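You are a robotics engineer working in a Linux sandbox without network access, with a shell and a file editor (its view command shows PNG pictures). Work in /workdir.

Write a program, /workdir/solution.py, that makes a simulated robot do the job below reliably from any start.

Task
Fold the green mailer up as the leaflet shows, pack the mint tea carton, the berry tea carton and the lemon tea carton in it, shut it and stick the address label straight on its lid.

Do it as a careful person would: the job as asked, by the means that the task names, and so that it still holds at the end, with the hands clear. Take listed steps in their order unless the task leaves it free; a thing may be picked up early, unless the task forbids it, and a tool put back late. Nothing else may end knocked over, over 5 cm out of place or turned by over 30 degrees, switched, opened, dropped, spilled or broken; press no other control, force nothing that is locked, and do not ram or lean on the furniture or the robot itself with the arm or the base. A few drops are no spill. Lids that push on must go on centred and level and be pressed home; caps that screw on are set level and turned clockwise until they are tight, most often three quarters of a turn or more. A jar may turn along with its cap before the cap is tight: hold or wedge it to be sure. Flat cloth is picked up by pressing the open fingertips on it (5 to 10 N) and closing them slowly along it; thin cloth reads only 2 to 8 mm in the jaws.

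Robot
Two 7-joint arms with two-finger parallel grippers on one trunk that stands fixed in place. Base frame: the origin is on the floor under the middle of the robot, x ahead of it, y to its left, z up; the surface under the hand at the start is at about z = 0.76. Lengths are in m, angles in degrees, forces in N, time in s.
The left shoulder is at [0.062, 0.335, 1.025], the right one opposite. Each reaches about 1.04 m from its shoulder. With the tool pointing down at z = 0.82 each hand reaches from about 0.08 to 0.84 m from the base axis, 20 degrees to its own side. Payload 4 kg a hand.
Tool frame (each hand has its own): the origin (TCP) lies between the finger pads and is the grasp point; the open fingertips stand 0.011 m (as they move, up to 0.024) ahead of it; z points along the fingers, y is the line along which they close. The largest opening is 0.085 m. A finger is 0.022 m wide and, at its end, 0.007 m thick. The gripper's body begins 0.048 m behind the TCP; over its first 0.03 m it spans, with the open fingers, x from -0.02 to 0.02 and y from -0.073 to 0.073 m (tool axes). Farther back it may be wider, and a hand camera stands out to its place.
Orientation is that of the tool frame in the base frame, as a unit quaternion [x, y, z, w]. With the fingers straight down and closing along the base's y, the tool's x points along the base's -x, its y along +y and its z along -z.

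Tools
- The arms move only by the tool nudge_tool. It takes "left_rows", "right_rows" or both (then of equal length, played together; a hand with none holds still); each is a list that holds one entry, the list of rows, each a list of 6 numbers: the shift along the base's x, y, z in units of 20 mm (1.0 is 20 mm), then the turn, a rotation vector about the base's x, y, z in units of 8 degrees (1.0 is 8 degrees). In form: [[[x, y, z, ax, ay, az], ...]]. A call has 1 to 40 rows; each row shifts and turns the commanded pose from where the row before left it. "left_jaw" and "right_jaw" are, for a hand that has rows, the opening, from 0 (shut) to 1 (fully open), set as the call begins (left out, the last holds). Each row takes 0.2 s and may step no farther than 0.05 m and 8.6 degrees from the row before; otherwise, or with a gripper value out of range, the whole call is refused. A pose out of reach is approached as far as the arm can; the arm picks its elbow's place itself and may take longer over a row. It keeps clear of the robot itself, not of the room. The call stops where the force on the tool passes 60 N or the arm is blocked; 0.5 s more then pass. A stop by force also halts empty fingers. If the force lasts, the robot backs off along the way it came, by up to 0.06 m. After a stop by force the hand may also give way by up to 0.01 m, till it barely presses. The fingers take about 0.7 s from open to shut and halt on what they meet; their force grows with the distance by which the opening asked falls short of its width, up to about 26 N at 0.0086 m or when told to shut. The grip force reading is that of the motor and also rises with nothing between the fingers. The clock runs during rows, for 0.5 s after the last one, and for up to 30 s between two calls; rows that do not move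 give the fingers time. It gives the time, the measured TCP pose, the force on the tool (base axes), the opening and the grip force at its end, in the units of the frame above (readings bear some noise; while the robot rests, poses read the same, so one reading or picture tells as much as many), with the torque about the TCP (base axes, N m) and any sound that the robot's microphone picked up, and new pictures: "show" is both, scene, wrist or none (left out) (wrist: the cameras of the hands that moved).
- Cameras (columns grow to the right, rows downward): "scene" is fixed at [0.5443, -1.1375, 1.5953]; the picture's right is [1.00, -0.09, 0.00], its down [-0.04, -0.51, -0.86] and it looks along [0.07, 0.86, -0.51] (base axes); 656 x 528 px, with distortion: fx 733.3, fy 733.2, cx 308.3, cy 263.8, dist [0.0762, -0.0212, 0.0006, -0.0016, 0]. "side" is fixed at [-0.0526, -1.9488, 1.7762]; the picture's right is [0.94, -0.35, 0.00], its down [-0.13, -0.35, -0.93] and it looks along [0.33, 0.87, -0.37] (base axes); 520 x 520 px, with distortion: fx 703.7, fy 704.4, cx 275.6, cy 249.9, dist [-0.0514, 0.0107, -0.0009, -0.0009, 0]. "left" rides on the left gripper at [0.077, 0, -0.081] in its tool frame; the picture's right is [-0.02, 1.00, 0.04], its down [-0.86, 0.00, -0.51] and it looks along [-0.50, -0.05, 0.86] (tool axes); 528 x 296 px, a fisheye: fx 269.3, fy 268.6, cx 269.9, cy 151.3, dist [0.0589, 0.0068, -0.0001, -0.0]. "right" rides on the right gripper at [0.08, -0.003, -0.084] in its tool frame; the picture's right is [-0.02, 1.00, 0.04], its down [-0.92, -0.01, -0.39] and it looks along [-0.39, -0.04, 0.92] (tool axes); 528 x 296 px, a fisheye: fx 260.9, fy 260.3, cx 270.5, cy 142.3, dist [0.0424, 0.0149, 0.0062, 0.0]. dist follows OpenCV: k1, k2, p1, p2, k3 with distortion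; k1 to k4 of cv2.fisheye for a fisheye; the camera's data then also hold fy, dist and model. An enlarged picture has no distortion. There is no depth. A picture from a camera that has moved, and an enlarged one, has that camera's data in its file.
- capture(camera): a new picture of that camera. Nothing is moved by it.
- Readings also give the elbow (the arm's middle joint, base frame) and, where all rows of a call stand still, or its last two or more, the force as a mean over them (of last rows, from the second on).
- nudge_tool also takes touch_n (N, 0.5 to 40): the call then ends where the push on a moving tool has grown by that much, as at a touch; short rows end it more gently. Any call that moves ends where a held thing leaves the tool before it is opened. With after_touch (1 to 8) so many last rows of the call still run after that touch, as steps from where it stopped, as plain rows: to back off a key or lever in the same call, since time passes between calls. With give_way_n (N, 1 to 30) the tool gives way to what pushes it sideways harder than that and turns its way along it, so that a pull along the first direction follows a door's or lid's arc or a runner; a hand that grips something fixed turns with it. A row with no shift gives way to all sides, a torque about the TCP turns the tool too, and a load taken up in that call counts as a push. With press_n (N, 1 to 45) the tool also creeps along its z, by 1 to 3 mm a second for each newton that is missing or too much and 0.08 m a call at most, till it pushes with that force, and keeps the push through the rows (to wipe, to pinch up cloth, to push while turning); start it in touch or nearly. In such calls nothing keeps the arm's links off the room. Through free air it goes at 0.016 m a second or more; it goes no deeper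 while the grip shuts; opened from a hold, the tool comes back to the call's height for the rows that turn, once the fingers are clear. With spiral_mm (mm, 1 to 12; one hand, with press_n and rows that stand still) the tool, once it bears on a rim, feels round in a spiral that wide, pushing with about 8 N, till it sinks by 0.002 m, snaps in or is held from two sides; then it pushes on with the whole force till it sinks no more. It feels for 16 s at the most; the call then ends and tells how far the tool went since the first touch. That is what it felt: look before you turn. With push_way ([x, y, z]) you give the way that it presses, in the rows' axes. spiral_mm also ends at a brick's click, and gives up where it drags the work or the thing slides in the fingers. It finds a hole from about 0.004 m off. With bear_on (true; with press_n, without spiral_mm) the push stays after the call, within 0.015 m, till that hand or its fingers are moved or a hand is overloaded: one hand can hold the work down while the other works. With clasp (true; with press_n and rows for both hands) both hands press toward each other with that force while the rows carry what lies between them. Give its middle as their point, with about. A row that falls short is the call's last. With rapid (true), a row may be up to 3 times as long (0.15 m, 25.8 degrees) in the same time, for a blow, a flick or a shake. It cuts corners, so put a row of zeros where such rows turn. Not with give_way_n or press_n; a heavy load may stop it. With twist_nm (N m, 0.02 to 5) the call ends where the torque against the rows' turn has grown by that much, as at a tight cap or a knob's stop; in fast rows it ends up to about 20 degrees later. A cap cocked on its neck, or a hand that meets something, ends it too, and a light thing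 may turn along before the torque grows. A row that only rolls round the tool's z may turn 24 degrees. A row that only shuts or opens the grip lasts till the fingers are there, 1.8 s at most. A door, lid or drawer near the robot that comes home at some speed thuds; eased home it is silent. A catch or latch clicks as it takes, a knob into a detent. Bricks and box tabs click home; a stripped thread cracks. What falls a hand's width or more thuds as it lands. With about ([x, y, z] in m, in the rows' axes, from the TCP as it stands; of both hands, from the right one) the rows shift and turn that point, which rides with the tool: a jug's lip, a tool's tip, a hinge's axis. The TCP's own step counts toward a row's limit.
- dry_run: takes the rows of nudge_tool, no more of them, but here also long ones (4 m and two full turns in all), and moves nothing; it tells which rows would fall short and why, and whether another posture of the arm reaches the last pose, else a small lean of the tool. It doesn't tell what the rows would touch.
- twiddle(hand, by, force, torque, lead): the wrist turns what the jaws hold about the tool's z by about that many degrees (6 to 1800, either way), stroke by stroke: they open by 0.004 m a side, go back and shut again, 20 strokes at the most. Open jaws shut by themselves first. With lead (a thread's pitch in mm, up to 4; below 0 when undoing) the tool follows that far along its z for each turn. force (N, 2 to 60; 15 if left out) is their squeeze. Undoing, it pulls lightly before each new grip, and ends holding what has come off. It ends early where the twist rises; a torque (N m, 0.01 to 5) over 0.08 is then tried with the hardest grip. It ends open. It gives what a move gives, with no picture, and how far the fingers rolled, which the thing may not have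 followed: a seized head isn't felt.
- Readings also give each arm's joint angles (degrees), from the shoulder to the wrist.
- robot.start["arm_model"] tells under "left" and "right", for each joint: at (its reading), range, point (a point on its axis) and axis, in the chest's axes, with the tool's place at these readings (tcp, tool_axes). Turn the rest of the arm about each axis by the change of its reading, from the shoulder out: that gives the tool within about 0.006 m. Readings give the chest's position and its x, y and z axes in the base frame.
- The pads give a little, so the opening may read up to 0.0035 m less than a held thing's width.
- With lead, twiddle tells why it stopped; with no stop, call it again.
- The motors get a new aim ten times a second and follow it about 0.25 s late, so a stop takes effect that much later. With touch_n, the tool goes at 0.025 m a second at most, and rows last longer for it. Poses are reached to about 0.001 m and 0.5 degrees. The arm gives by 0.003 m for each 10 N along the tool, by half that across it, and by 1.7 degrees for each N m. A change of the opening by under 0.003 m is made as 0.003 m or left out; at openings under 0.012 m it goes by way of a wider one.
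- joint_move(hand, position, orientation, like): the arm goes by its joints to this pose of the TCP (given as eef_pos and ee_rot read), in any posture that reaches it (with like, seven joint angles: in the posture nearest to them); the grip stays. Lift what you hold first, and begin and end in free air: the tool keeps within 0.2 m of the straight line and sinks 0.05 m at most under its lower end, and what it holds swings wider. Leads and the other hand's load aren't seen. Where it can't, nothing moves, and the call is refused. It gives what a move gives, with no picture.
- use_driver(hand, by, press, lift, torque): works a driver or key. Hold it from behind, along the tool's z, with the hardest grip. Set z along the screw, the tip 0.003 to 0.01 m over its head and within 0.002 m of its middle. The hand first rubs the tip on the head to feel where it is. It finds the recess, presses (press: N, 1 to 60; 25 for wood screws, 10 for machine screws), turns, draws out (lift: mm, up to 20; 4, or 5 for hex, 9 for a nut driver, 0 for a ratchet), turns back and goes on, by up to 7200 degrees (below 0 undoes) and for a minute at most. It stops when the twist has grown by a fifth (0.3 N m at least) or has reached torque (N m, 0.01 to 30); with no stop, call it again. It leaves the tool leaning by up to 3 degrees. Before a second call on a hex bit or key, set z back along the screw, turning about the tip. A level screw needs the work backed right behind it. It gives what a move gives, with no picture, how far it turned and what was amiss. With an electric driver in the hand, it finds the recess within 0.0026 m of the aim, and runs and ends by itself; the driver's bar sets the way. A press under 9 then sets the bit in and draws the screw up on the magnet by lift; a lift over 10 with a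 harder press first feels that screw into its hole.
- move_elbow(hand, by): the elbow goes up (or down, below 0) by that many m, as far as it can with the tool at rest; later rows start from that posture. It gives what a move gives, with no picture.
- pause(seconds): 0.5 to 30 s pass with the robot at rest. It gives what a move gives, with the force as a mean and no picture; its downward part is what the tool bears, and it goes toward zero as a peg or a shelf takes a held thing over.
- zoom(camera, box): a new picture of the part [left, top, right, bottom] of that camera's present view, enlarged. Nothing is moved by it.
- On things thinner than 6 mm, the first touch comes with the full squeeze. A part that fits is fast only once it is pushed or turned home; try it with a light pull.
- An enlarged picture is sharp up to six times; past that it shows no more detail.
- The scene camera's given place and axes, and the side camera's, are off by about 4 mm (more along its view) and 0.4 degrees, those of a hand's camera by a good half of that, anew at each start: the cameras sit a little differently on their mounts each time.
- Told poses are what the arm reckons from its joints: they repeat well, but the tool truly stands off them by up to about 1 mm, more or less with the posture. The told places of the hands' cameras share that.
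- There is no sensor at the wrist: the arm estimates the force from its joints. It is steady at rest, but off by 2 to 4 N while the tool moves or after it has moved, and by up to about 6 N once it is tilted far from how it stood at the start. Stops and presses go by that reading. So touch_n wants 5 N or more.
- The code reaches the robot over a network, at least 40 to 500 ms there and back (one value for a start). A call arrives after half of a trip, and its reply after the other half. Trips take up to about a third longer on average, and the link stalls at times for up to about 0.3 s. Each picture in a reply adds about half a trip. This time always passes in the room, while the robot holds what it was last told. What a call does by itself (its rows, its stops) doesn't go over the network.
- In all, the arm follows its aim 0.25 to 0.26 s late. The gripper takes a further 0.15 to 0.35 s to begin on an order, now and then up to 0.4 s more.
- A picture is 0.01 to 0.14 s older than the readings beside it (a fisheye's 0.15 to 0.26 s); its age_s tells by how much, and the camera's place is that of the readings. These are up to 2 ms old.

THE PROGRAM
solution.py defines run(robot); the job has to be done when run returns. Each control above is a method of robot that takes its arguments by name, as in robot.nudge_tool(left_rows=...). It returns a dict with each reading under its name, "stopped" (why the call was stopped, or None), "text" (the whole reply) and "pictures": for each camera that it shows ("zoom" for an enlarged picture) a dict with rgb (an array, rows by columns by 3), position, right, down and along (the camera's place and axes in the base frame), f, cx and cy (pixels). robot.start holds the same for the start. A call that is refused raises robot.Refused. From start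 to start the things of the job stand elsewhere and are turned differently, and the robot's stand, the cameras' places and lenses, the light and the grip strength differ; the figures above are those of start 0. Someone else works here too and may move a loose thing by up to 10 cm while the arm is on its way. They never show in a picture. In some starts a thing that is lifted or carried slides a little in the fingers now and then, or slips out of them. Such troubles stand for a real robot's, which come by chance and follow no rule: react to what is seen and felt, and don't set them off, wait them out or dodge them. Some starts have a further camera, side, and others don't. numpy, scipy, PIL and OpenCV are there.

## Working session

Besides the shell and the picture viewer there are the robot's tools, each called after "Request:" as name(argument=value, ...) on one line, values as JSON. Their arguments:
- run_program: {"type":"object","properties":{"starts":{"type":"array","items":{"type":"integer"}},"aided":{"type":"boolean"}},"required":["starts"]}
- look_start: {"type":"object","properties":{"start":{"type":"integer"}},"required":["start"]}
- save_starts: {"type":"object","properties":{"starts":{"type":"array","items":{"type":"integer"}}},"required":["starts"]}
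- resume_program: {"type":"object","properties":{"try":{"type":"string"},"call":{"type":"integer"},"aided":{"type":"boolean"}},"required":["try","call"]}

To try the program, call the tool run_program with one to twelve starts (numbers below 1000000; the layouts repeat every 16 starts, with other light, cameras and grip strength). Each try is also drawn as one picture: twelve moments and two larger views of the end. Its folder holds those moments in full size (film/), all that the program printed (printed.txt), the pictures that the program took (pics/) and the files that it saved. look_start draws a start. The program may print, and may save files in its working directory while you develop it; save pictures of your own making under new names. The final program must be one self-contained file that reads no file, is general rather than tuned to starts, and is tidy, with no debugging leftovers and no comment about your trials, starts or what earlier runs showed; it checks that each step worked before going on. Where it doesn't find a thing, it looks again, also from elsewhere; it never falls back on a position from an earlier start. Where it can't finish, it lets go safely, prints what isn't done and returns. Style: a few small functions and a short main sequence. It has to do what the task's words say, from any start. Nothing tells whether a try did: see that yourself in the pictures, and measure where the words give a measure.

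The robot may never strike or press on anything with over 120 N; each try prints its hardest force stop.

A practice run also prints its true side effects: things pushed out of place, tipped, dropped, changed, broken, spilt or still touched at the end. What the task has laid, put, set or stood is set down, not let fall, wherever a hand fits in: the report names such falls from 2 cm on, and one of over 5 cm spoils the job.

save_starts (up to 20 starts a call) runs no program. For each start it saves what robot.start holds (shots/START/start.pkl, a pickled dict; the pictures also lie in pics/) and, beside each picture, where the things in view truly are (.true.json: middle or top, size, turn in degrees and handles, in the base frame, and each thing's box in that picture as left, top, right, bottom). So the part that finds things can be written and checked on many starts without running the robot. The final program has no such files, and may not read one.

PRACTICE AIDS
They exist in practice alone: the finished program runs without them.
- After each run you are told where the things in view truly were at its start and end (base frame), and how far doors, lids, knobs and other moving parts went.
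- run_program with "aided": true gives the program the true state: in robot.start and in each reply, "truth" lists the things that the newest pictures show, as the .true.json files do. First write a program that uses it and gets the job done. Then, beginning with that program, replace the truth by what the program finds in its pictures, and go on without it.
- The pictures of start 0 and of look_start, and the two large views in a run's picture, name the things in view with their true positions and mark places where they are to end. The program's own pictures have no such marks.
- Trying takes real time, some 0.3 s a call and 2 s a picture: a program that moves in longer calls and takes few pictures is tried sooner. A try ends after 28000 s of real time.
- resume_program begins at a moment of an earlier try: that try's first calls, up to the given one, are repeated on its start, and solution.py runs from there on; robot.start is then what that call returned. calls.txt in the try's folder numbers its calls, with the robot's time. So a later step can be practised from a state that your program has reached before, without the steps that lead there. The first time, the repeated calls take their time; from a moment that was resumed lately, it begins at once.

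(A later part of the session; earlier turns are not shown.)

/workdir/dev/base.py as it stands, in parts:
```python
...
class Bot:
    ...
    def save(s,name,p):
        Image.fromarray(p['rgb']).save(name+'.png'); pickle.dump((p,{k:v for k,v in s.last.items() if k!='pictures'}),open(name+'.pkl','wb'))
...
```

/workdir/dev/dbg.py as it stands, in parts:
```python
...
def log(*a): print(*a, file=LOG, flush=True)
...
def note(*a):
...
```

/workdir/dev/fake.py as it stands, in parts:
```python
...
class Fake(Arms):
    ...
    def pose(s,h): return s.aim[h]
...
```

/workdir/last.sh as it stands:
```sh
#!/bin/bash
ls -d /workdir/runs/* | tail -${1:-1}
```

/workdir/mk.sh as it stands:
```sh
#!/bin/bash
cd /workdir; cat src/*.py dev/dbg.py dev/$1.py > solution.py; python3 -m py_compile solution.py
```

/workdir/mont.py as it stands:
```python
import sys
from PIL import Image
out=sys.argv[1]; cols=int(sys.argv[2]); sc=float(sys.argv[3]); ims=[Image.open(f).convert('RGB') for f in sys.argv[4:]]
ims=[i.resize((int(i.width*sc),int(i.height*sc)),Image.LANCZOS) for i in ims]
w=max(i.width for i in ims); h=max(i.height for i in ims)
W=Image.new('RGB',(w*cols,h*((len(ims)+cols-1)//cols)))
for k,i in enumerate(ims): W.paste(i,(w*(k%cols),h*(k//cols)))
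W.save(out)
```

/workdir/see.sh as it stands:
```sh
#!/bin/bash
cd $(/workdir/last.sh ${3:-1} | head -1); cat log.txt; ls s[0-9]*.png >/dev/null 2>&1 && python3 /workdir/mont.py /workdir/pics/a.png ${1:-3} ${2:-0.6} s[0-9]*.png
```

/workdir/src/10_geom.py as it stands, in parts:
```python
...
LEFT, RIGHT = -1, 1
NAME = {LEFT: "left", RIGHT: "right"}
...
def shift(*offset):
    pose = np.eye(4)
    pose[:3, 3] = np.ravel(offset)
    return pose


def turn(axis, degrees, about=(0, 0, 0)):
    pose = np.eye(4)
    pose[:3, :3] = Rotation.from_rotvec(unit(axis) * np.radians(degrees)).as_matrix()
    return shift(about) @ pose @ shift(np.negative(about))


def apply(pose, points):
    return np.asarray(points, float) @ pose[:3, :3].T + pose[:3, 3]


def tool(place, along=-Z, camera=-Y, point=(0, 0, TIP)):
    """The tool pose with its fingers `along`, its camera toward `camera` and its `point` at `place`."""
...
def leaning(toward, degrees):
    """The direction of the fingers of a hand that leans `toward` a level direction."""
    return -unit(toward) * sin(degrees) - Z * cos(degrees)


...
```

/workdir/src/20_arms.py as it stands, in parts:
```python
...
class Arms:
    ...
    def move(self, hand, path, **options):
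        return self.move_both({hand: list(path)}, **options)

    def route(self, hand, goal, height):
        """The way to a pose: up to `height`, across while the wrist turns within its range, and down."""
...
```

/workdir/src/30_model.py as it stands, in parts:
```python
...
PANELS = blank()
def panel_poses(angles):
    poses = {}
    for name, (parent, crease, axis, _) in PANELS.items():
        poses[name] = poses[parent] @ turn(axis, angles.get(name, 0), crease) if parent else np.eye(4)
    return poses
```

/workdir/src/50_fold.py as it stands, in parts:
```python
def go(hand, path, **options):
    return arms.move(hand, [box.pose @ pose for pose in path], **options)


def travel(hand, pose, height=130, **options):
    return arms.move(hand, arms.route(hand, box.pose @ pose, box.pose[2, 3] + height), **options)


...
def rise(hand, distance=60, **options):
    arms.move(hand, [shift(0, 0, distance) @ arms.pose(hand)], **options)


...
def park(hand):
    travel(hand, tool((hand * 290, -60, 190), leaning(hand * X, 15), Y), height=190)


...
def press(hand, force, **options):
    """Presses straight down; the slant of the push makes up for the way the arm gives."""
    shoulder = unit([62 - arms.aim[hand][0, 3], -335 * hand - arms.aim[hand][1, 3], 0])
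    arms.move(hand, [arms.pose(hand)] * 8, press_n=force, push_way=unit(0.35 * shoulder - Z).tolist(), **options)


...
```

```bash
cd /workdir
cat runs/037_start16/log.txt runs/037_start25/log.txt runs/037_start26/log.txt | cut -c1-250; python3 - <<'E'
import pickle
for n in range(16):
    s=pickle.load(open(f'/workdir/shots/{n}/start.pkl','rb')); print(n,s['left_eef_pos'],s['right_eef_pos'],s['left_joint angles'][6],s['right_joint angles'][6],s['left_ee_rot'][:2],s['right_ee_rot'][:2],list(s['pictures']))
E
```

```text
a  lj7=-175
   ! 2 nudge_tool ['left hand out of reach, approached as far as the arm can: row 7 (row 7: joint 6, 7 at its end (1 is at the shoulder); short by 0.004 m and 6.0 degrees']
<run_path>.Unfinished: a hand could not reach its place ['run588', 'main604', 'shot601', 'move_both127']
      all: 
a  lj7=-176
   ! 2 nudge_tool ['left hand out of reach, approached as far as the arm can: row 7 (row 7: joint 6, 7 at its end (1 is at the shoulder); short by 0.004 m and 6.0 degrees']
<run_path>.Unfinished: a hand could not reach its place ['run588', 'main604', 'shot601', 'move_both127']
      all: 
a 
b 
c 
d 
0 [0.4259, 0.4086, 1.0736] [0.3762, -0.0095, 1.0632] -160.6 135.3 [0.001, 1.0] [0.001, 1.0] ['scene', 'right', 'left', 'side']
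1 [0.4914, 0.2325, 1.051] [0.4787, -0.2577, 1.0507] 150.0 143.2 [0.0, 1.0] [0.0, 1.0] ['scene', 'right', 'left', 'side']
2 [0.4374, 0.4657, 1.0926] [0.3746, -0.0312, 1.1006] -152.4 136.7 [0.0, 1.0] [0.001, 1.0] ['scene', 'right', 'left', 'side']
3 [0.5438, 0.554, 1.0051] [0.4566, -0.0493, 1.0152] -137.8 138.8 [0.0, 1.0] [0.0, 1.0] ['scene', 'right', 'left', 'side']
4 [0.4743, 0.2658, 1.051] [0.4427, -0.1241, 1.0448] 158.3 141.7 [0.002, 1.0] [0.0, 1.0] ['scene', 'right', 'left', 'side']
5 [0.5177, 0.3464, 1.0353] [0.4524, -0.0816, 1.0672] 145.8 140.6 [0.0, 1.0] [0.0, 1.0] ['scene', 'right', 'left', 'side']
6 [0.5139, 0.1767, 1.0227] [0.4359, -0.1461, 1.1038] 143.1 144.9 [0.0, 1.0] [0.0, 1.0] ['scene', 'right', 'left', 'side']
7 [0.4398, 0.3195, 1.0754] [0.3751, -0.0326, 1.0393] 137.6 135.4 [-0.001, 1.0] [0.001, 1.0] ['scene', 'right', 'left', 'side']
8 [0.486, 0.3958, 1.0018] [0.3738, -0.0423, 1.0328] -143.1 135.2 [0.0, 1.0] [-0.001, 1.0] ['scene', 'right', 'left', 'side']
9 [0.5061, 0.3835, 1.024] [0.5212, -0.153, 0.9943] -152.8 142.6 [0.001, 1.0] [0.0, 1.0] ['scene', 'right', 'left', 'side']
10 [0.3854, 0.2517, 1.1106] [0.525, -0.1372, 1.005] 130.5 141.9 [0.0, 1.0] [-0.001, 1.0] ['scene', 'right', 'left', 'side']
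11 [0.4145, 0.5379, 1.1082] [0.3747, 0.0351, 1.0806] -141.6 131.3 [0.001, 1.0] [0.0, 1.0] ['scene', 'right', 'left', 'side']
12 [0.4168, 0.349, 1.0795] [0.4536, -0.0751, 1.079] 139.2 141.7 [0.0, 1.0] [0.0, 1.0] ['scene', 'right', 'left', 'side']
13 [0.4462, 0.3844, 1.0592] [0.375, -0.0177, 1.0599] -163.4 134.7 [0.0, 1.0] [-0.001, 1.0] ['scene', 'right', 'left', 'side']
14 [0.4986, 0.3916, 1.0475] [0.3761, 0.0033, 1.0947] -161.9 134.4 [-0.001, 1.0] [0.0, 1.0] ['scene', 'right', 'left', 'side']
15 [0.5158, 0.3828, 1.0147] [0.3727, -0.0502, 1.0961] -159.7 137.6 [0.002, 1.0] [0.0, 1.0] ['scene', 'right', 'left', 'side']
```

```bash
cd /workdir; python3 - <<'E'
import pickle,glob,numpy as np,cv2
ims=[]
for n in (17,22):
    s=pickle.load(open(f'runs/037_start{n}/survey.pkl','rb'))
    ims+= [s[v][c]['rgb'] for v in 'abd' for c in ('left','right')] if n==17 else [s['d'][c]['rgb'] for c in ('left','right')]
cv2.imwrite('pics/a.png',np.vstack([np.hstack(ims[i:i+2]) for i in range(0,8,2)])[...,::-1])
print({k:v for k,v in s['a']['left'].items() if k!='rgb'})
for n in (0,4,7,10): s=pickle.load(open(f'/workdir/shots/{n}/start.pkl','rb')); print(s['left_joint angles'],s['right_joint angles'])
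E
grep -n "joint" runs/036_start4/calls.txt | head -3; tail -3 runs/036_start4/calls.txt
```

```text
{'position': array([0.3194, 0.1952, 1.1623]), 'right': array([-0.0678,  0.9944, -0.0801]), 'down': array([0.8901, 0.0966, 0.4455]), 'along': array([ 0.4507, -0.0411, -0.8918]), 'f': 249.4, 'cx': 259.2, 'cy': 152.7, 'fy': 248.7, 'dist': array([ 0.092 ,  0.0146,  0.0007, -0.0006]), 'model': 'fisheye', 'age_s': 0.245}
[18.9, 9.5, 37.5, 92.7, -5.9, 79.7, -160.6] [46.6, 19.4, 2.0, 79.6, -0.7, 81.0, 135.3]
[-20.8, 20.2, -41.8, 86.4, 13.7, 78.5, 158.3] [6.4, 20.7, -31.3, 84.6, 10.9, 77.7, 141.7]
[-50.8, 38.1, -94.9, 88.8, 38.0, 93.8, 137.6] [40.1, 17.9, -4.2, 86.2, 1.4, 75.9, 135.4]
[-48.9, 30.2, -99.5, 90.2, 29.8, 94.6, 130.5] [1.1, 33.3, -37.6, 75.4, 20.0, 78.0, 141.9]
186 564.9 s capture
187 565.4 s capture
188 565.9 s zoom
```

View /workdir/pics/a.png

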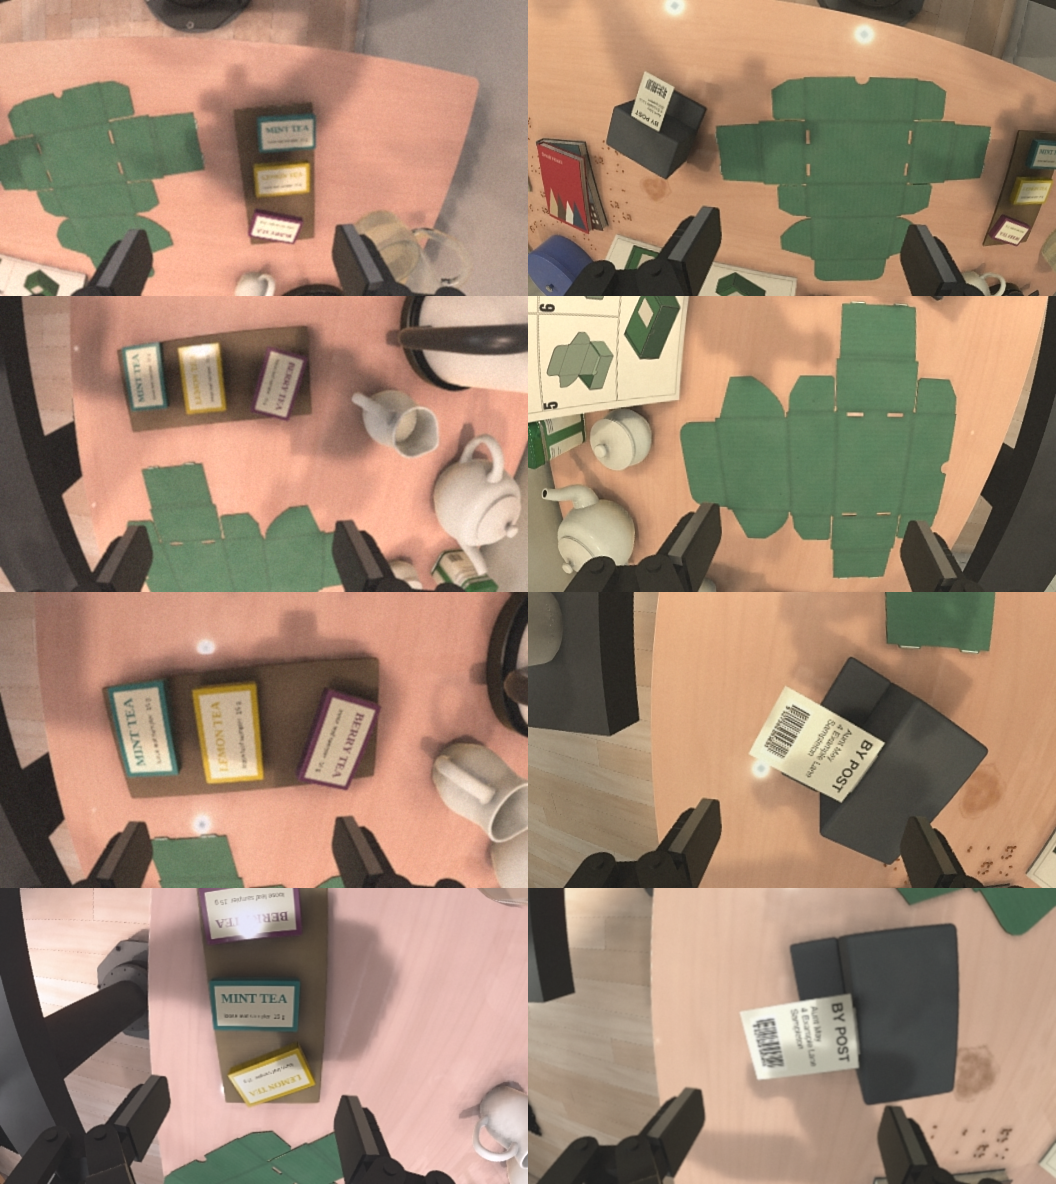

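```bash
cd /workdir && cat > dev/x2.py <<'E'
N0 = 175
LIMIT = 20
def label():
    for c in ('left', 'scene', 'right'):
        if 'address label' in spy.truth: break
        spy.capture(camera=c)
    t = spy.truth['address label']
    log('    label', apply(np.linalg.inv(box.pose), np.multiply(t['centre'], 1000)), t['yaw'], t['tilt'], t['foot_top_z'], t['size'], 'in hand', apply(np.linalg.inv(arms.pose(RIGHT)), np.multiply(t['centre'], 1000)))
    return shift(np.multiply(t['centre'], 1000)) @ turn(Z, t['yaw'])
def look(name):
    r = spy.zoom(camera='left', box=[130, 40, 400, 192]); im = r['pictures']['zoom']['rgb'].copy(); cv2.putText(im, name, (5, 25), 0, 0.9, (255, 0, 0), 2)
    Image.fromarray(im).save(f's{spy.n:03d}_{name}.png'); spy.capture(camera='left'); note(name); return label()
def main():
    z = box.pose[2, 3]; note('start')
    L = label()
    park(LEFT)
    grip = L @ tool((13, -23, 0), leaning(X, 78), Y)
    arms.move(RIGHT, arms.route(RIGHT, shift(L[:3, 0] * 45) @ grip, z + 170), jaw=22); note('pre')
    arms.move(LEFT, arms.route(LEFT, tool(L[:3, 3] + (0, 130, 110), leaning(Y, 45), Y), z + 200), jaw=85)
    arms.move(RIGHT, [grip], stride=8); look('at')
    arms.grip(RIGHT, 0); look('gripped')
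    arms.move(RIGHT, [shift(-L[:3, 1] * 25 + 10 * Z) @ grip], stride=3); L2 = look('pulled')
    held = np.linalg.inv(tool((13, -23, 0), -X, Y))
    at = lambda tilt, h: shift(20, 0, 70 + h) @ turn(-Y, tilt, (-25, 0, 0)) @ np.linalg.inv(held)
    rise(RIGHT, 30)
    travel(LEFT, tool((-90, 0, 180), leaning(-X, 40), -X), height=200)
    travel(RIGHT, at(26, 15), height=120); look('over')
    go(RIGHT, [at(26, -1)], stride=2); look('touch')
    arms.grip(RIGHT, 8); look('open')
    go(RIGHT, [shift(20, 0, 3) @ at(26, -1)], stride=2); look('out')
    go(RIGHT, [shift(50, 0, 10) @ at(26, -1)], stride=4); look('out2')
E
./mk.sh x2
```

```text
(no output)
```

Request:
resume_program(try="036_start4", call=175, aided=true)

```text
start 4: the program ran to its end; ended at 549 s after 30 calls; force stops 0; side effects: parcel label is still touched; picture: runs/038_start4/film.png
truly, at the start (base frame, m): green mailer middle [0.508, -0.015, 0.769], turned -87.0 degrees; mint tea carton middle [0.686, 0.309, 0.784], turned -83.0 degrees; green mailer inside top [0.512, -0.014, 0.77], turned -87.0 degrees; berry tea carton middle [0.533, 0.317, 0.784], turned 121.0 degrees; lemon tea carton middle [0.619, 0.327, 0.784], turned 86.0 degrees; address label middle [0.482, -0.356, 0.843], turned -75.0 degrees; green mailer right front ear middle [0.427, -0.127, 0.769], turned to -0.0 degrees (shut 90.0, open 0.0); green mailer right outer wall middle [0.514, -0.137, 0.769], turned to -0.0 degrees (shut 90.0, open 0.0); green mailer right wall top middle [0.516, -0.174, 0.769], turned to 0.0 degrees (shut 90.0, open 0.0); green mailer left inner wall middle [0.499, 0.182, 0.769], turned to 0.0 degrees (shut 90.0, open 0.0); green mailer front wall middle [0.421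, -0.019, 0.769], turned to 0.0 degrees (shut 90.0, open 0.0); green mailer right inner wall middle [0.517, -0.211, 0.769], turned to 0.0 degrees (shut 90.0, open 0.0); green mailer left wall top middle [0.501, 0.145, 0.769], turned to 0.0 degrees (shut 90.0, open 0.0); tea carton board middle [0.606, 0.322, 0.771], turned 88.0 degrees; green mailer right back ear middle [0.6, -0.119, 0.769], turned to 0.0 degrees (shut 90.0, open 0.0); green mailer left outer wall middle [0.503, 0.108, 0.769], turned to -0.0 degrees (shut 90.0, open 0.0)
truly, at the end (base frame, m): mint tea carton middle [0.686, 0.309, 0.784], turned -83.0 degrees; berry tea carton middle [0.533, 0.317, 0.784], turned 121.0 degrees; lemon tea carton middle [0.619, 0.327, 0.784], turned 86.0 degrees; address label middle [0.551, -0.069, 0.852], turned -92.0 degrees; green mailer right wall top middle [0.551, -0.084, 0.837], turned to 83.3 degrees (shut 90.0, open 0.0); green mailer right lid wing middle [0.553, -0.077, 0.809], turned to 88.1 degrees (shut 90.0, open 0.0); green mailer right outer wall middle [0.551, -0.088, 0.803], turned to 89.7 degrees (shut 90.0, open 0.0); green mailer right inner wall middle [0.551, -0.081, 0.804], turned to 97.1 degrees (shut 90.0, open 0.0); green mailer lid middle [0.553, 0.001, 0.834], turned to 91.4 degrees (shut 90.0, open 0.0); green mailer tuck flap middle [0.502, 0.002, 0.802], turned to 88.2 degrees (shut 90.0, open 0.0); green mailer front wall middle [0.499, 0.002, 0.802], turned to 89.3 degrees (shut 90.0, open 0.0); green mailer left wall top middle [0.555, 0.086, 0.837], turned to 83.5 degrees (shut 90.0, open 0.0); green mailer back wall middle [0.606, -0.001, 0.803], turned to 91.0 degrees (shut 90.0, open 0.0); green mailer left lid wing middle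 [0.557, 0.078, 0.809], turned to 89.1 degrees (shut 90.0, open 0.0); green mailer left inner wall middle [0.555, 0.082, 0.804], turned to 95.9 degrees (shut 90.0, open 0.0); green mailer left outer wall middle [0.555, 0.089, 0.803], turned to 89.6 degrees (shut 90.0, open 0.0)
truly, parts that move: green mailer right front ear turns from 90 (shut) to 0 (open) degrees: -0 at the start, -0 to 89.5 on the way, 89.5 at the end; green mailer right outer wall turns from 90 (shut) to 0 (open) degrees: -0 at the start, -0 to 89.9 on the way, 89.7 at the end; green mailer right wall top turns from 90 (shut) to 0 (open) degrees: 0 at the start, 0 to 83.3 on the way, 83.3 at the end; green mailer left inner wall turns from 90 (shut) to 0 (open) degrees: 0 at the start, 0 to 95.9 on the way, 95.9 at the end; green mailer front wall turns from 90 (shut) to 0 (open) degrees: 0 at the start, 0 to 89.5 on the way, 89.3 at the end; green mailer right inner wall turns from 90 (shut) to 0 (open) degrees: 0 at the start, 0 to 98.3 on the way, 97.1 at the end; green mailer left wall top turns from 90 (shut) to 0 (open) degrees: 0 at the start, 0 to 83.5 on the way, 83.5 at the end; green mailer right back ear turns from 90 (shut) to 0 (open) degrees: 0 at the start, 0 to 89.5 on the way, 89.5 at the end
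```

```bash
cd /workdir && ./see.sh 3 0.7 | sed -E 's/ (B|F|Li|Lw|Lo|Lt|Ri|Rw|Ro|Rt|tuck)=[0-9]+//g'
```

```text
#175 498s start r F(-1,0,-1) e(0,0,0) w0.0 box(0,0,2,0,t0) lid=91 
    label [358.2 -64.8  76. ] -75.0 0 [0.842, 0.843] [0.05, 0.07, 0.0] in hand [284.4  79.2  54.5]
#177 507s pre r F(-6,4,-2) e(-1,0,0) w22.0 box(0,0,2,0,t0)  rj6=110
#181 516s at r F(-5,2,-3) e(0,-1,-0) w22.0 box(0,0,2,0,t0) lid=91 
    label [358.2 -64.8  76. ] -75.0 0 [0.842, 0.843] [0.05, 0.07, 0.0] in hand [23.5 -3.  36.9]
#184 518s gripped r F(-5,3,-1) e(-1,-1,0) w0.4 box(0,0,2,0,t0) lid=91 
    label [358.2 -64.8  77. ] -75.0 0 [0.842, 0.846] [0.05, 0.07, 0.0] in hand [23.5 -3.1 35.7]
#187 522s pulled r F(-4,4,-2) e(1,0,-0) w0.4 box(0,0,2,0,t0) lid=91 
    label [366.6 -88.6  82. ] -76.0 11 [0.841, 0.856] [0.05, 0.07, 0.0] in hand [22.5  0.7 37. ]
#192 532s over r F(-5,2,-3) e(-1,-1,1) w0.4 box(0,0,2,0,t0) lid=91 
    label [18.  -0.7 95. ] -91.0 29 [0.848, 0.876] [0.05, 0.07, 0.0] in hand [23.4  2.  36.5]
#195 536s touch r F(-5,4,-3) e(0,0,0) w0.4 box(0,0,2,0,t0) lid=91 
    label [18.   0.3 81. ] -92.0 25 [0.837, 0.859] [0.05, 0.07, 0.0] in hand [23.  -0.6 36.5]
#198 539s open r F(-5,4,-2) e(0,0,1) w8.1 box(0,0,2,0,t0) lid=91 
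    label [19.   0.3 79. ] -92.0 22 [0.835, 0.856] [0.05, 0.07, 0.0] in hand [23.   1.8 36.7]
#201 543s out r F(-6,4,-2) e(1,1,-1) w8.1 box(0,0,2,0,t0) lid=91 
    label [39.  -0.3 80. ] -92.0 23 [0.836, 0.857] [0.05, 0.07, 0.0] in hand [22.2  2.1 37.4]
#204 547s out2 r F(-4,4,-1) e(-0,0,1) w8.1 box(0,0,2,0,t0) lid=91 
    label [69.  -0.8 85. ] -92.0 29 [0.839, 0.866] [0.05, 0.07, 0.0] in hand [22.1  5.8 37.9]
```

View /workdir/pics/a.png

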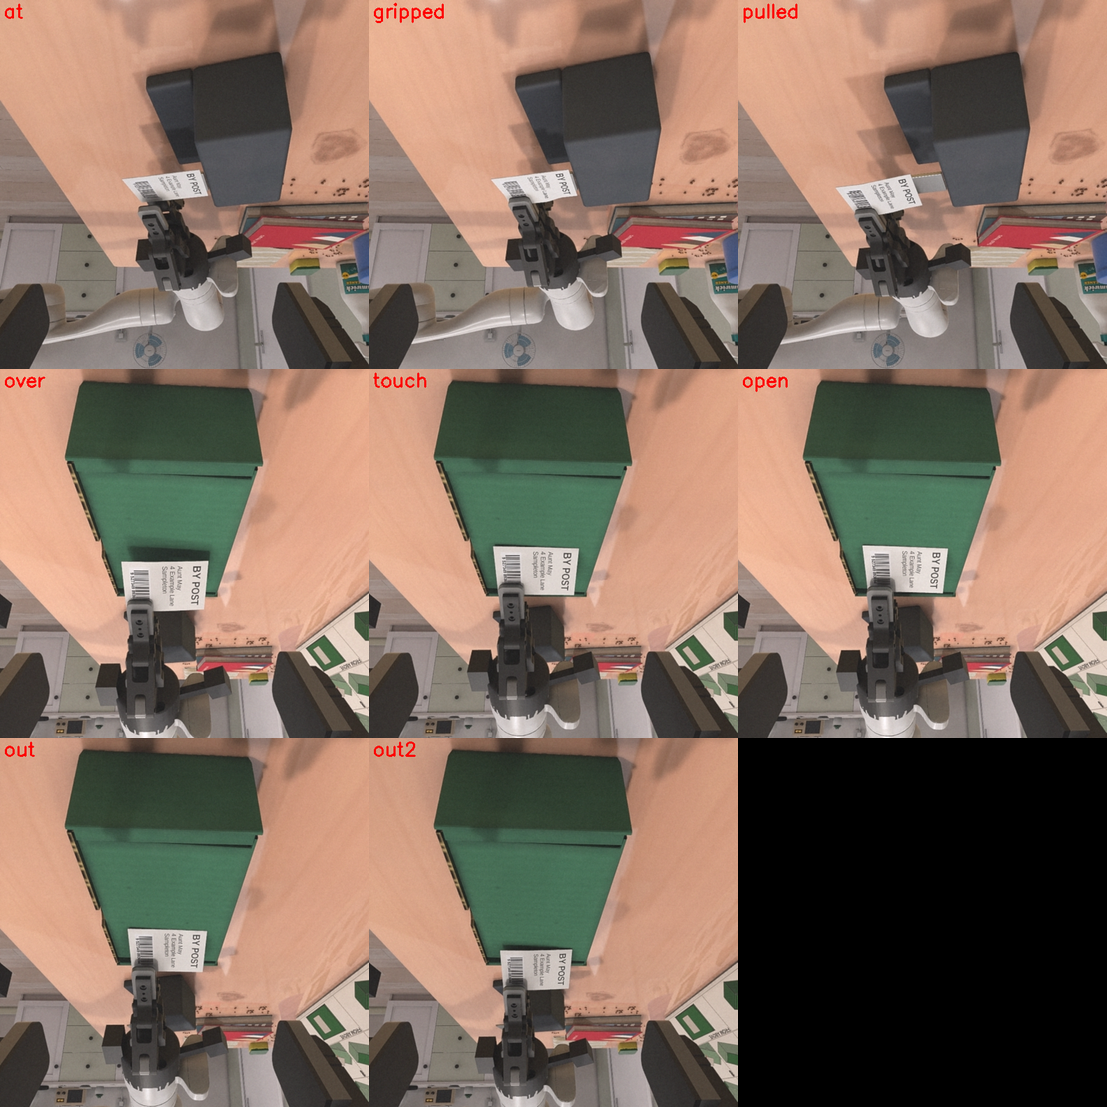

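```bash
cd /workdir && python3 - <<'E'
s=open('dev/x2.py').read()
a=s.index("    arms.move(LEFT, arms.route(LEFT, tool(L")
s=s[:a]+'''    arms.move(RIGHT, [grip], stride=8)
    arms.grip(RIGHT, 0)
    arms.move(RIGHT, [shift(-L[:3, 1] * 25 + 10 * Z) @ grip], stride=3)
    at = lambda tilt, h: shift(20, 0, 70 + h) @ turn(-Y, tilt, (-25, 0, 0)) @ tool((13, -23, 0), -X, Y)
    rise(RIGHT, 30)
    pad = lambda u, v, h: tool((20 + u, v, 70 + h), leaning(-X, 0), -X)
    travel(LEFT, pad(-60, 22, 60), height=160, jaw=0)
    travel(RIGHT, at(24, 15), height=120)
    go(RIGHT, [at(24, 1)], stride=2); look('touch')
    go(LEFT, [pad(-12, 24, 25), pad(-12, 24, 4)], stride=4); look('near')
    press(LEFT, 12, bear_on=True); look('pressed')
    arms.grip(RIGHT, 8); look('open')
    go(RIGHT, [shift(20, -10, 3) @ at(24, 1)], stride=2); look('out')
    go(RIGHT, [shift(60, -20, 15) @ at(24, 1)], stride=4); look('out2')
    rise(LEFT, 50); look('up')
    for u, v in ((12, 24), (12, 0), (-12, 0), (-12, -24), (12, -24)):
        go(LEFT, [pad(u, v, 20), pad(u, v, 3)]); press(LEFT, 12); rise(LEFT, 20)
    rise(LEFT, 40); look('done')
'''
s=s.replace("box=[130, 40, 400, 192]","box=[110, 110, 430, 290]")
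open('dev/x2.py','w').write(s)
E
./mk.sh x2
```

```text
(no output)
```

Request:
resume_program(try="036_start4", call=175, aided=true)

```text
start 4: the program ran to its end; ended at 581 s after 48 calls; force stops 0; side effects: none; picture: runs/039_start4/film.png
truly, at the start (base frame, m): green mailer middle [0.508, -0.015, 0.769], turned -87.0 degrees; mint tea carton middle [0.686, 0.309, 0.784], turned -83.0 degrees; green mailer inside top [0.512, -0.014, 0.77], turned -87.0 degrees; berry tea carton middle [0.533, 0.317, 0.784], turned 121.0 degrees; lemon tea carton middle [0.619, 0.327, 0.784], turned 86.0 degrees; address label middle [0.482, -0.356, 0.843], turned -75.0 degrees; green mailer right front ear middle [0.427, -0.127, 0.769], turned to -0.0 degrees (shut 90.0, open 0.0); green mailer right outer wall middle [0.514, -0.137, 0.769], turned to -0.0 degrees (shut 90.0, open 0.0); green mailer right wall top middle [0.516, -0.174, 0.769], turned to 0.0 degrees (shut 90.0, open 0.0); green mailer left inner wall middle [0.499, 0.182, 0.769], turned to 0.0 degrees (shut 90.0, open 0.0); green mailer front wall middle [0.421, -0.019, 0.769], turned to 0.0 degrees (shut 90.0, open 0.0); green mailer right inner wall middle [0.517, -0.211, 0.769], turned to 0.0 degrees (shut 90.0, open 0.0); green mailer left wall top middle [0.501, 0.145, 0.769], turned to 0.0 degrees (shut 90.0, open 0.0); tea carton board middle [0.606, 0.322, 0.771], turned 88.0 degrees; green mailer right back ear middle [0.6, -0.119, 0.769], turned to 0.0 degrees (shut 90.0, open 0.0); green mailer left outer wall middle [0.503, 0.108, 0.769], turned to -0.0 degrees (shut 90.0, open 0.0)
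truly, at the end (base frame, m): mint tea carton middle [0.686, 0.309, 0.784], turned -83.0 degrees; berry tea carton middle [0.533, 0.317, 0.784], turned 121.0 degrees; lemon tea carton middle [0.619, 0.327, 0.784], turned 86.0 degrees; address label middle [0.548, -0.017, 0.836], turned -92.0 degrees; green mailer right wall top middle [0.55, -0.084, 0.837], turned to 83.3 degrees (shut 90.0, open 0.0); green mailer lid middle [0.552, 0.002, 0.834], turned to 91.5 degrees (shut 90.0, open 0.0); green mailer right lid wing middle [0.551, -0.076, 0.809], turned to 88.1 degrees (shut 90.0, open 0.0); green mailer right outer wall middle [0.549, -0.087, 0.803], turned to 89.7 degrees (shut 90.0, open 0.0); green mailer right inner wall middle [0.55, -0.08, 0.804], turned to 97.1 degrees (shut 90.0, open 0.0); green mailer front wall middle [0.497, 0.003, 0.802], turned to 89.3 degrees (shut 90.0, open 0.0); green mailer tuck flap middle [0.5, 0.003, 0.802], turned to 88.1 degrees (shut 90.0, open 0.0); green mailer back wall middle [0.605, 0.0, 0.803], turned to 91.0 degrees (shut 90.0, open 0.0); green mailer left wall top middle [0.553, 0.087, 0.837], turned to 83.5 degrees (shut 90.0, open 0.0); green mailer left lid wing middle [0.555, 0.079, 0.809], turned to 89.1 degrees (shut 90.0, open 0.0); green mailer left inner wall middle [0.553, 0.083, 0.804], turned to 95.9 degrees (shut 90.0, open 0.0); green mailer left front ear middle [0.523, 0.087, 0.802], turned to 89.5 degrees (shut 90.0, open 0.0)
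truly, parts that move: green mailer right front ear turns from 90 (shut) to 0 (open) degrees: -0 at the start, -0 to 89.5 on the way, 89.5 at the end; green mailer right outer wall turns from 90 (shut) to 0 (open) degrees: -0 at the start, -0 to 89.7 on the way, 89.7 at the end; green mailer right wall top turns from 90 (shut) to 0 (open) degrees: 0 at the start, 0 to 83.3 on the way, 83.3 at the end; green mailer left inner wall turns from 90 (shut) to 0 (open) degrees: 0 at the start, 0 to 95.9 on the way, 95.9 at the end; green mailer front wall turns from 90 (shut) to 0 (open) degrees: 0 at the start, 0 to 89.3 on the way, 89.3 at the end; green mailer right inner wall turns from 90 (shut) to 0 (open) degrees: 0 at the start, 0 to 97.1 on the way, 97.1 at the end; green mailer left wall top turns from 90 (shut) to 0 (open) degrees: 0 at the start, 0 to 83.5 on the way, 83.5 at the end; green mailer right back ear turns from 90 (shut) to 0 (open) degrees: 0 at the start, 0 to 0 on the way, 0 at the end
```

```bash
cd /workdir && ./see.sh 4 0.55 | sed -E 's/ (B|F|Li|Lw|Lo|Lt|Ri|Rw|Ro|Rt|tuck)=[0-9]+//g;s/.0.05, 0.07, 0.0.//'
```

```text
#175 498s start r F(-1,0,-1) e(0,0,0) w0.0 box(0,0,2,0,t0) lid=91 
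    label [358.2 -64.8  76. ] -75.0 0 [0.842, 0.843]  in hand [284.4  79.2  54.5]
#177 507s pre r F(-6,4,-2) e(-1,0,0) w22.0 box(0,0,2,0,t0) lid=91  rj6=110
#186 527s touch r F(-3,3,-2) e(0,-0,-1) w0.4  lid=91 
    label [18.  -0.7 81. ] -91.0 24 [0.837, 0.858]  in hand [22.9 -0.3 36.8]
#189 533s near l F(-1,-1,0) e(0,-0,-0) w0.0  lid=91 
    label [18.  -0.7 80. ] -91.0 21 [0.837, 0.858]  in hand [23.   0.8 37.3]
#192 537s pressed l F(-0,1,12) e(0,0,0) w0.0  lid=92 
    label [18.  -1.7 80. ] -92.0 36 [0.836, 0.858]  in hand [21.1  0.3 38. ]
#195 540s open r F(-6,2,-2) e(-1,-1,0) w7.5  lid=92 
    label [18.  -2.7 81. ] -92.0 27 [0.836, 0.861]  in hand [21.6  0.5 36.4]
#198 544s out r F(-5,5,-3) e(1,0,-1) w8.1  lid=92 
    label [18.1 -3.7 71. ] -92.0 4 [0.836, 0.839]  in hand [29.4  2.7 60.9]
#201 548s out2 r F(-4,4,-3) e(-1,-1,1) w8.1  lid=92 
    label [18.1 -3.7 71. ] -92.0 4 [0.836, 0.839]  in hand [ 39.8   0.4 101.1]
#204 551s up l F(0,0,-1) e(-1,-2,-8) w0.0  lid=92 
    label [18.1 -3.7 69. ] -92.0 3 [0.834, 0.838]  in hand [ 39.1   1.7 102.1]
#222 579s done l F(-0,0,-1) e(-1,0,-1) w0.0  lid=92 
    label [18.1 -4.7 69. ] -92.0 3 [0.834, 0.838]  in hand [ 38.1   1.7 102.1]
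```

View /workdir/pics/a.png

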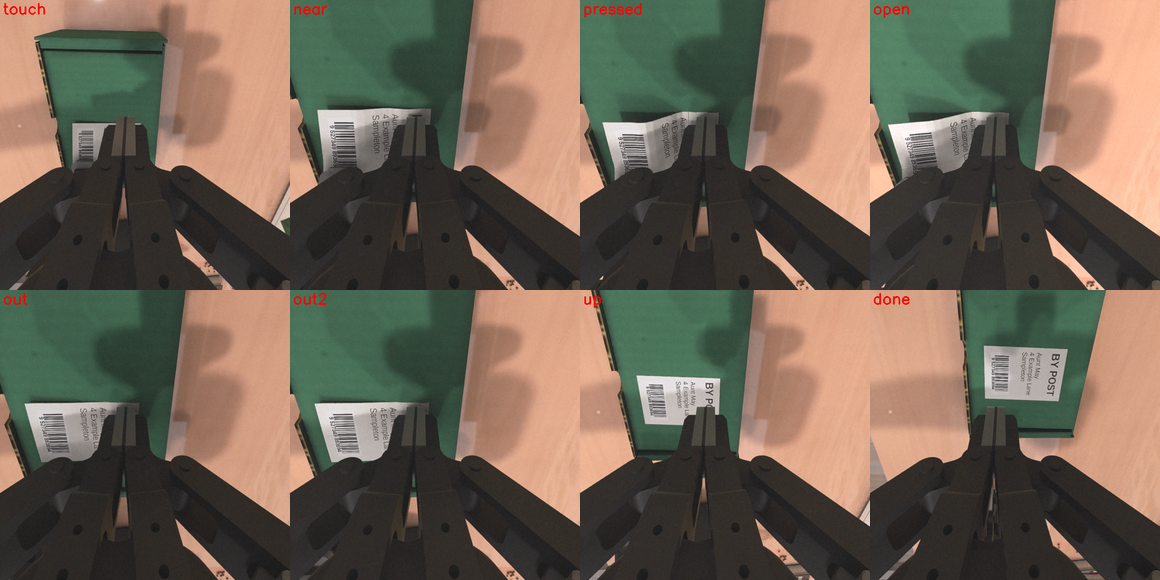

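```bash
cd /workdir && cp dev/x2.py dev/label_exp.py
cat > src/40_vision.py <<'E'


def greenness(rgb):
    """Positive where a pixel has the mailer's colour."""
    red, green, blue = np.moveaxis(rgb, -1, 0)
    return np.minimum(green - 1.12 * red - 2, 4 * (green - 1.02 * blue))


class View:
    """A hand camera's picture; `mount` is the error of the camera's given place (mm) and turn (degrees)."""

    def __init__(self, picture, hand, mount):
        self.picture, self.hand, self.mount = picture, hand, mount
        self.rgb = cv2.GaussianBlur(picture["rgb"].astype(np.float32), (0, 0), 0.7)
        self.given = shift(np.multiply(picture["position"], 1000))
        self.given[:3, :3] = np.column_stack([picture[axis] for axis in ("right", "down", "along")])

    @property
    def pose(self):
        error = shift(self.mount[:3])
        error[:3, :3] = Rotation.from_rotvec(self.mount[3:], degrees=True).as_matrix()
        return self.given @ error

    def pixels(self, points):
        x, y, z = np.moveaxis(apply(np.linalg.inv(self.pose), points), -1, 0)
        radius = np.hypot(x, y) + 1e-9
        angle = np.minimum(np.arctan2(radius, z), 1.6)
        scale = angle * np.polyval([*self.picture["dist"][::-1], 1], angle ** 2) / radius
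        return np.stack([self.picture["f"] * scale * x + self.picture["cx"], self.picture["fy"] * scale * y + self.picture["cy"]], -1)

    def cast(self, points, height):
        """Where the lines of sight through the points meet a level plane."""
        eye = self.pose[:3, 3]
        return eye + (points - eye) * (eye[2] - height) / np.maximum(eye[2] - points[:, 2:], 30)


def sample(image, pixels, outside=np.nan):
    return cv2.remap(image, pixels.astype(np.float32), None, cv2.INTER_LINEAR, borderValue=(outside,) * 3)


def level_grid(middle, reach, cell):
    """Points on a level plane; columns run along x and rows along y."""
    line = np.arange(-reach, reach + 1, cell)
    x, y = np.meshgrid(line, line)
    return np.dstack([x, y, 0 * x]) + middle


def paint(outlines, shape):
    image = np.zeros(shape[:2], np.uint8)
    for outline in outlines:
        cv2.fillPoly(image, [np.round(outline * 16).astype(np.int32)], 1, shift=4)
    return image.astype(np.float32)


def beads(corners, spacing=6):
    """Points along a closed outline."""
    corners = np.asarray(corners, float)
    edges = zip(corners, np.roll(corners, -1, axis=0))
    return np.vstack([np.linspace(a, b, int(np.linalg.norm(b - a) / spacing) + 1, endpoint=False) for a, b in edges])


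OUTLINES = {name: beads([(u, v, 0) for u, v in panel[3]]) for name, panel in PANELS.items()}


def mailer_faces(pose, angles, view):
    """The outline of that face of each panel which is turned to the camera."""
    eye, faces = view.pose[:3, 3], []
    for name, panel in panel_poses(angles).items():
        panel = pose @ panel
        faces.append(apply(panel, OUTLINES[name] + 3 * Z * ((eye - panel[:3, 3]) @ panel[:3, 2] > 0)))
    return faces


def search(views, colour, faces, guess, turns, reach, cell=4):
    """The best rough match of a shape, shifted by up to `reach` and turned by any of `turns` from a guess."""
    middle, best = guess[:3, 3], (-np.inf, guess)
    shadows = {(view, angle): [view.cast(face, middle[2])[:, :2] - middle[:2] for face in faces(guess @ turn(Z, angle), view)]
               for view in views for angle in turns}
    half = int(min(max(np.abs(face).max() for shadow in shadows.values() for face in shadow), 320) / cell) + 5
    grid = level_grid(middle, half * cell + reach, cell)
    seen = {view: sample(np.sign(colour(view.rgb)) + 0.3, view.pixels(grid), 0) for view in views}
    for angle in turns:
        shapes = {view: paint([face / cell + half for face in shadows[view, angle]], (2 * half + 1,) * 2) for view in views}
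        _, score, _, (column, row) = cv2.minMaxLoc(sum(cv2.matchTemplate(seen[view], shapes[view], cv2.TM_CCORR) for view in views))
        if score > best[0]:
            best = score, shift(column * cell - reach, row * cell - reach, 0) @ guess @ turn(Z, angle)
    return best[1]


def match_edges(view, score, faces, reach):
    """Pairs points on a shape's silhouette with the nearest edges of a colour.

    Returns the points' indices, their normals, the edges' offsets along these and how many points were in plain sight."""
    outlines = [view.pixels(face) for face in faces]
    normals = []
    for outline in outlines:
        along = (np.roll(outline, -1, 0) - np.roll(outline, 1, 0)) * np.sign(cv2.contourArea(outline.astype(np.float32), True))
        normals.append(along[:, ::-1] * [1, -1] / (np.linalg.norm(along, axis=1, keepdims=True) + 1e-9))
    points, normals = np.vstack(outlines), np.vstack(normals)
    across = lambda image, offsets: sample(image, points[:, None] + normals[:, None] * np.reshape(offsets, (-1, 1)))
    light = view.rgb.max(axis=2)
    rim = (across(paint(outlines, score.shape), [2, 4]).sum(axis=1) < 0.3) & normals.any(axis=1)
    rim &= across(light, [3])[:, 0] > 0.4 * np.percentile(light, 75)
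    offsets = np.arange(-reach - 1, reach + 2)
    profile = across(score, offsets)
    inside, beyond = profile > 0, (profile <= 0) & (across(light, offsets + 1) > 0.4 * np.percentile(light, 75))
    edges = inside[:, :-3] & inside[:, 1:-2] & beyond[:, 2:-1] & beyond[:, 3:]
    index = np.flatnonzero(rim & edges.any(axis=1))
    step = 1 + np.argmin(np.where(edges[index], np.abs(offsets[1:-2] + 0.5), np.inf), axis=1)
    gap = offsets[step] + profile[index, step] / (profile[index, step] - profile[index, step + 1])
    return index, normals[index], (points * normals).sum(axis=1)[index] + gap, rim.sum()


def refine(views, colour, faces, start, spread, reaches=(14, 8, 4, 3)):
    """Fits the values that `faces` takes to the edges seen; returns them and the share of the silhouette that agrees."""
    scores = [colour(view.rgb) for view in views]
    values = start = np.array(start, float)

    def gaps(values):
        places = [view.pixels(np.vstack(faces(values, view))[match[0]]) for view, match in zip(views, matches)]
        return np.concatenate([(place * match[1]).sum(axis=1) - match[2] for place, match in zip(places, matches)])

    for reach in reaches:
        matches = [match_edges(view, score, faces(values, view), reach) for view, score in zip(views, scores)]
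        now = gaps(values)
        slopes = np.column_stack([(gaps(values + nudge) - now) / 0.01 for nudge in np.diag(spread) * 0.01])
        change = np.zeros(len(values))
        for _ in range(8):
            weighted = slopes.T / (1 + ((now + slopes @ change) * 4 / reach) ** 2)
            change = -np.linalg.solve(weighted @ slopes + 2 * np.eye(len(values)), weighted @ now + 2 * (values - start) / spread)
        values = values + change * spread
    return values, np.sum(np.abs(gaps(values)) < 1.5) / max(sum(match[3] for match in matches), 20)


def placed(x, y, z, yaw):
    return shift(x, y, z) @ turn(Z, yaw)


def place_of(pose):
    return np.r_[pose[:3, 3], np.degrees(np.arctan2(pose[1, 0], pose[0, 0]))]


def find_blank(views, mounts):
    """Finds the flat mailer, which also serves as a target that shows how the cameras sit on the hands."""
    def faces(values, view):
        mounts[LEFT][:], mounts[RIGHT][:] = values[4:10], values[10:]
        return mailer_faces(placed(*values[:4]), {}, view)

    rough = search(views, greenness, lambda pose, view: mailer_faces(pose, {}, view), shift(540, 0, 760), range(0, 360, 6), 300, 6)
    values, agreement = refine(views, greenness, faces, np.r_[place_of(rough), np.zeros(12)], [20, 20, 15, 10] + [2, 2, 3, 0.25, 0.25, 0.25] * 2, (14, 8, 5, 3, 3))
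    return placed(*values[:4]), agreement
E
cat > dev/off.py <<'E'
import glob,pickle,json,time
for f in sorted(glob.glob('/workdir/src/[1-4]*.py')): exec(open(f).read())
np.set_printoptions(precision=1,suppress=True,linewidth=200)
def truth(n):
    T={}
    for f in glob.glob(f'/workdir/shots/{n}/pics/*.true.json'):
        d=json.load(open(f)); d=d if isinstance(d,list) else d.get('things',d)
        for t in d: T[t['name']]=t
    return T
def tpose(T):
    m=T['green mailer']; return placed(m['centre'][0]*1000,m['centre'][1]*1000,m['foot_top_z'][0]*1000,m['yaw'])
def mk(pics,mounts): return [View(p[NAME[h]],h,mounts[h]) for p in pics for h in NAME if NAME[h] in p]
def overlay(view,faces,s=2):
    im=cv2.resize(view.picture['rgb'],None,fx=s,fy=s,interpolation=cv2.INTER_CUBIC)
    for f in faces: cv2.polylines(im,[np.int32((view.pixels(f)+.5)*s*16-8)],True,(255,0,0),1,cv2.LINE_AA,4)
    return im
def mont(ims,c,name='/workdir/pics/a.png'):
    ims=list(ims)+[ims[0]*0]*(-len(ims)%c); cv2.imwrite(name,np.vstack([np.hstack(ims[i:i+c]) for i in range(0,len(ims),c)])[...,::-1])
E
cat > /tmp/v1.py <<'E'
exec(open('/workdir/dev/off.py').read())
for f in sorted(glob.glob('/workdir/runs/037*/survey.pkl')):
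    s=pickle.load(open(f,'rb')); T=tpose(s['truth'])
    for keys in (['a','b'],['start','a','b','c']):
        m={h:np.zeros(6) for h in NAME}; t=time.time()
        P,q=find_blank(mk([s[k] for k in keys],m),m)
        print(f[-13:-11],len(keys),place_of(np.linalg.inv(T)@P),round(q,2),m[-1],m[1],round(time.time()-t,1))
E
python3 /tmp/v1.py
```

```text
17 2 [-0.5 -1.  -9.2 -0.3] 0.7 [ 5.7 -6.9 -7.   0.1  0.  -0.2] [-0.8 -3.3 -1.8 -0.4  0.1  0. ] 1.0
17 4 [ -2.   -0.8 -10.5  -0.4] 0.68 [ 8.6 -6.9 -7.7  0.   0.1 -0.2] [-0.4 -1.7  0.2 -0.3  0.1  0.1] 1.9
20 2 [-0.2  1.9 -5.8 -0.7] 0.86 [ 5.  -3.1 -1.9 -0.2  0.4 -0.2] [-2.6 -3.9 -5.4 -0.2  0.1  0.3] 1.0
20 4 [-0.4  1.7 -5.6 -0.5] 0.86 [ 6.1 -3.6 -2.  -0.2  0.2 -0.3] [-3.2 -3.1 -5.2 -0.2  0.2  0. ] 1.9
21 2 [-2.3  2.3 -7.9 -0.5] 0.76 [ 7.  -2.9 -4.8 -0.3  0.2 -0.2] [-1.7 -2.1 -1.9 -0.1 -0.   0.2] 1.0
21 4 [-1.3  2.  -7.5 -0.5] 0.73 [ 8.1 -2.9 -5.1 -0.3  0.1 -0.3] [-1.  -2.7 -2.3 -0.2 -0.   0.1] 2.0
22 2 [-0.9  2.6 -3.7 -0.7] 0.91 [ 3.1 -3.  -2.1 -0.4 -0.1 -0.2] [ 0.5 -1.1 -2.7 -0.4  0.   0.2] 1.0
22 4 [-2.   1.6 -2.8 -0.6] 0.88 [ 4.4 -4.3 -1.3 -0.5 -0.2 -0.3] [ 0.1  1.4 -3.  -0.2  0.1  0.1] 1.9
23 2 [ 0.6 -0.9 -3.7  0.2] 0.92 [ 2.2 -1.4 -0.4 -0.3  0.2 -0.3] [-2.  -2.4 -4.1 -0.2 -0.1 -0. ] 1.0
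23 4 [ 0.7 -0.7 -3.1  0.1] 0.92 [ 3.4 -1.3 -0.4 -0.3  0.1 -0.2] [-2.2 -3.  -4.6 -0.3 -0.1 -0. ] 1.9
26 2 [ 0.9  1.9 -5.   1.2] 0.81 [-0.3 -2.   0.9 -0.4  0.2 -0.6] [-2.6 -3.  -6.1 -0.5  0.1  0.1] 0.9
26 4 [ 1.   2.  -4.5  1.1] 0.8 [ 0.7 -2.3  0.3 -0.5  0.1 -0.4] [-2.1 -3.  -6.  -0.6  0.1  0.1] 1.9
```

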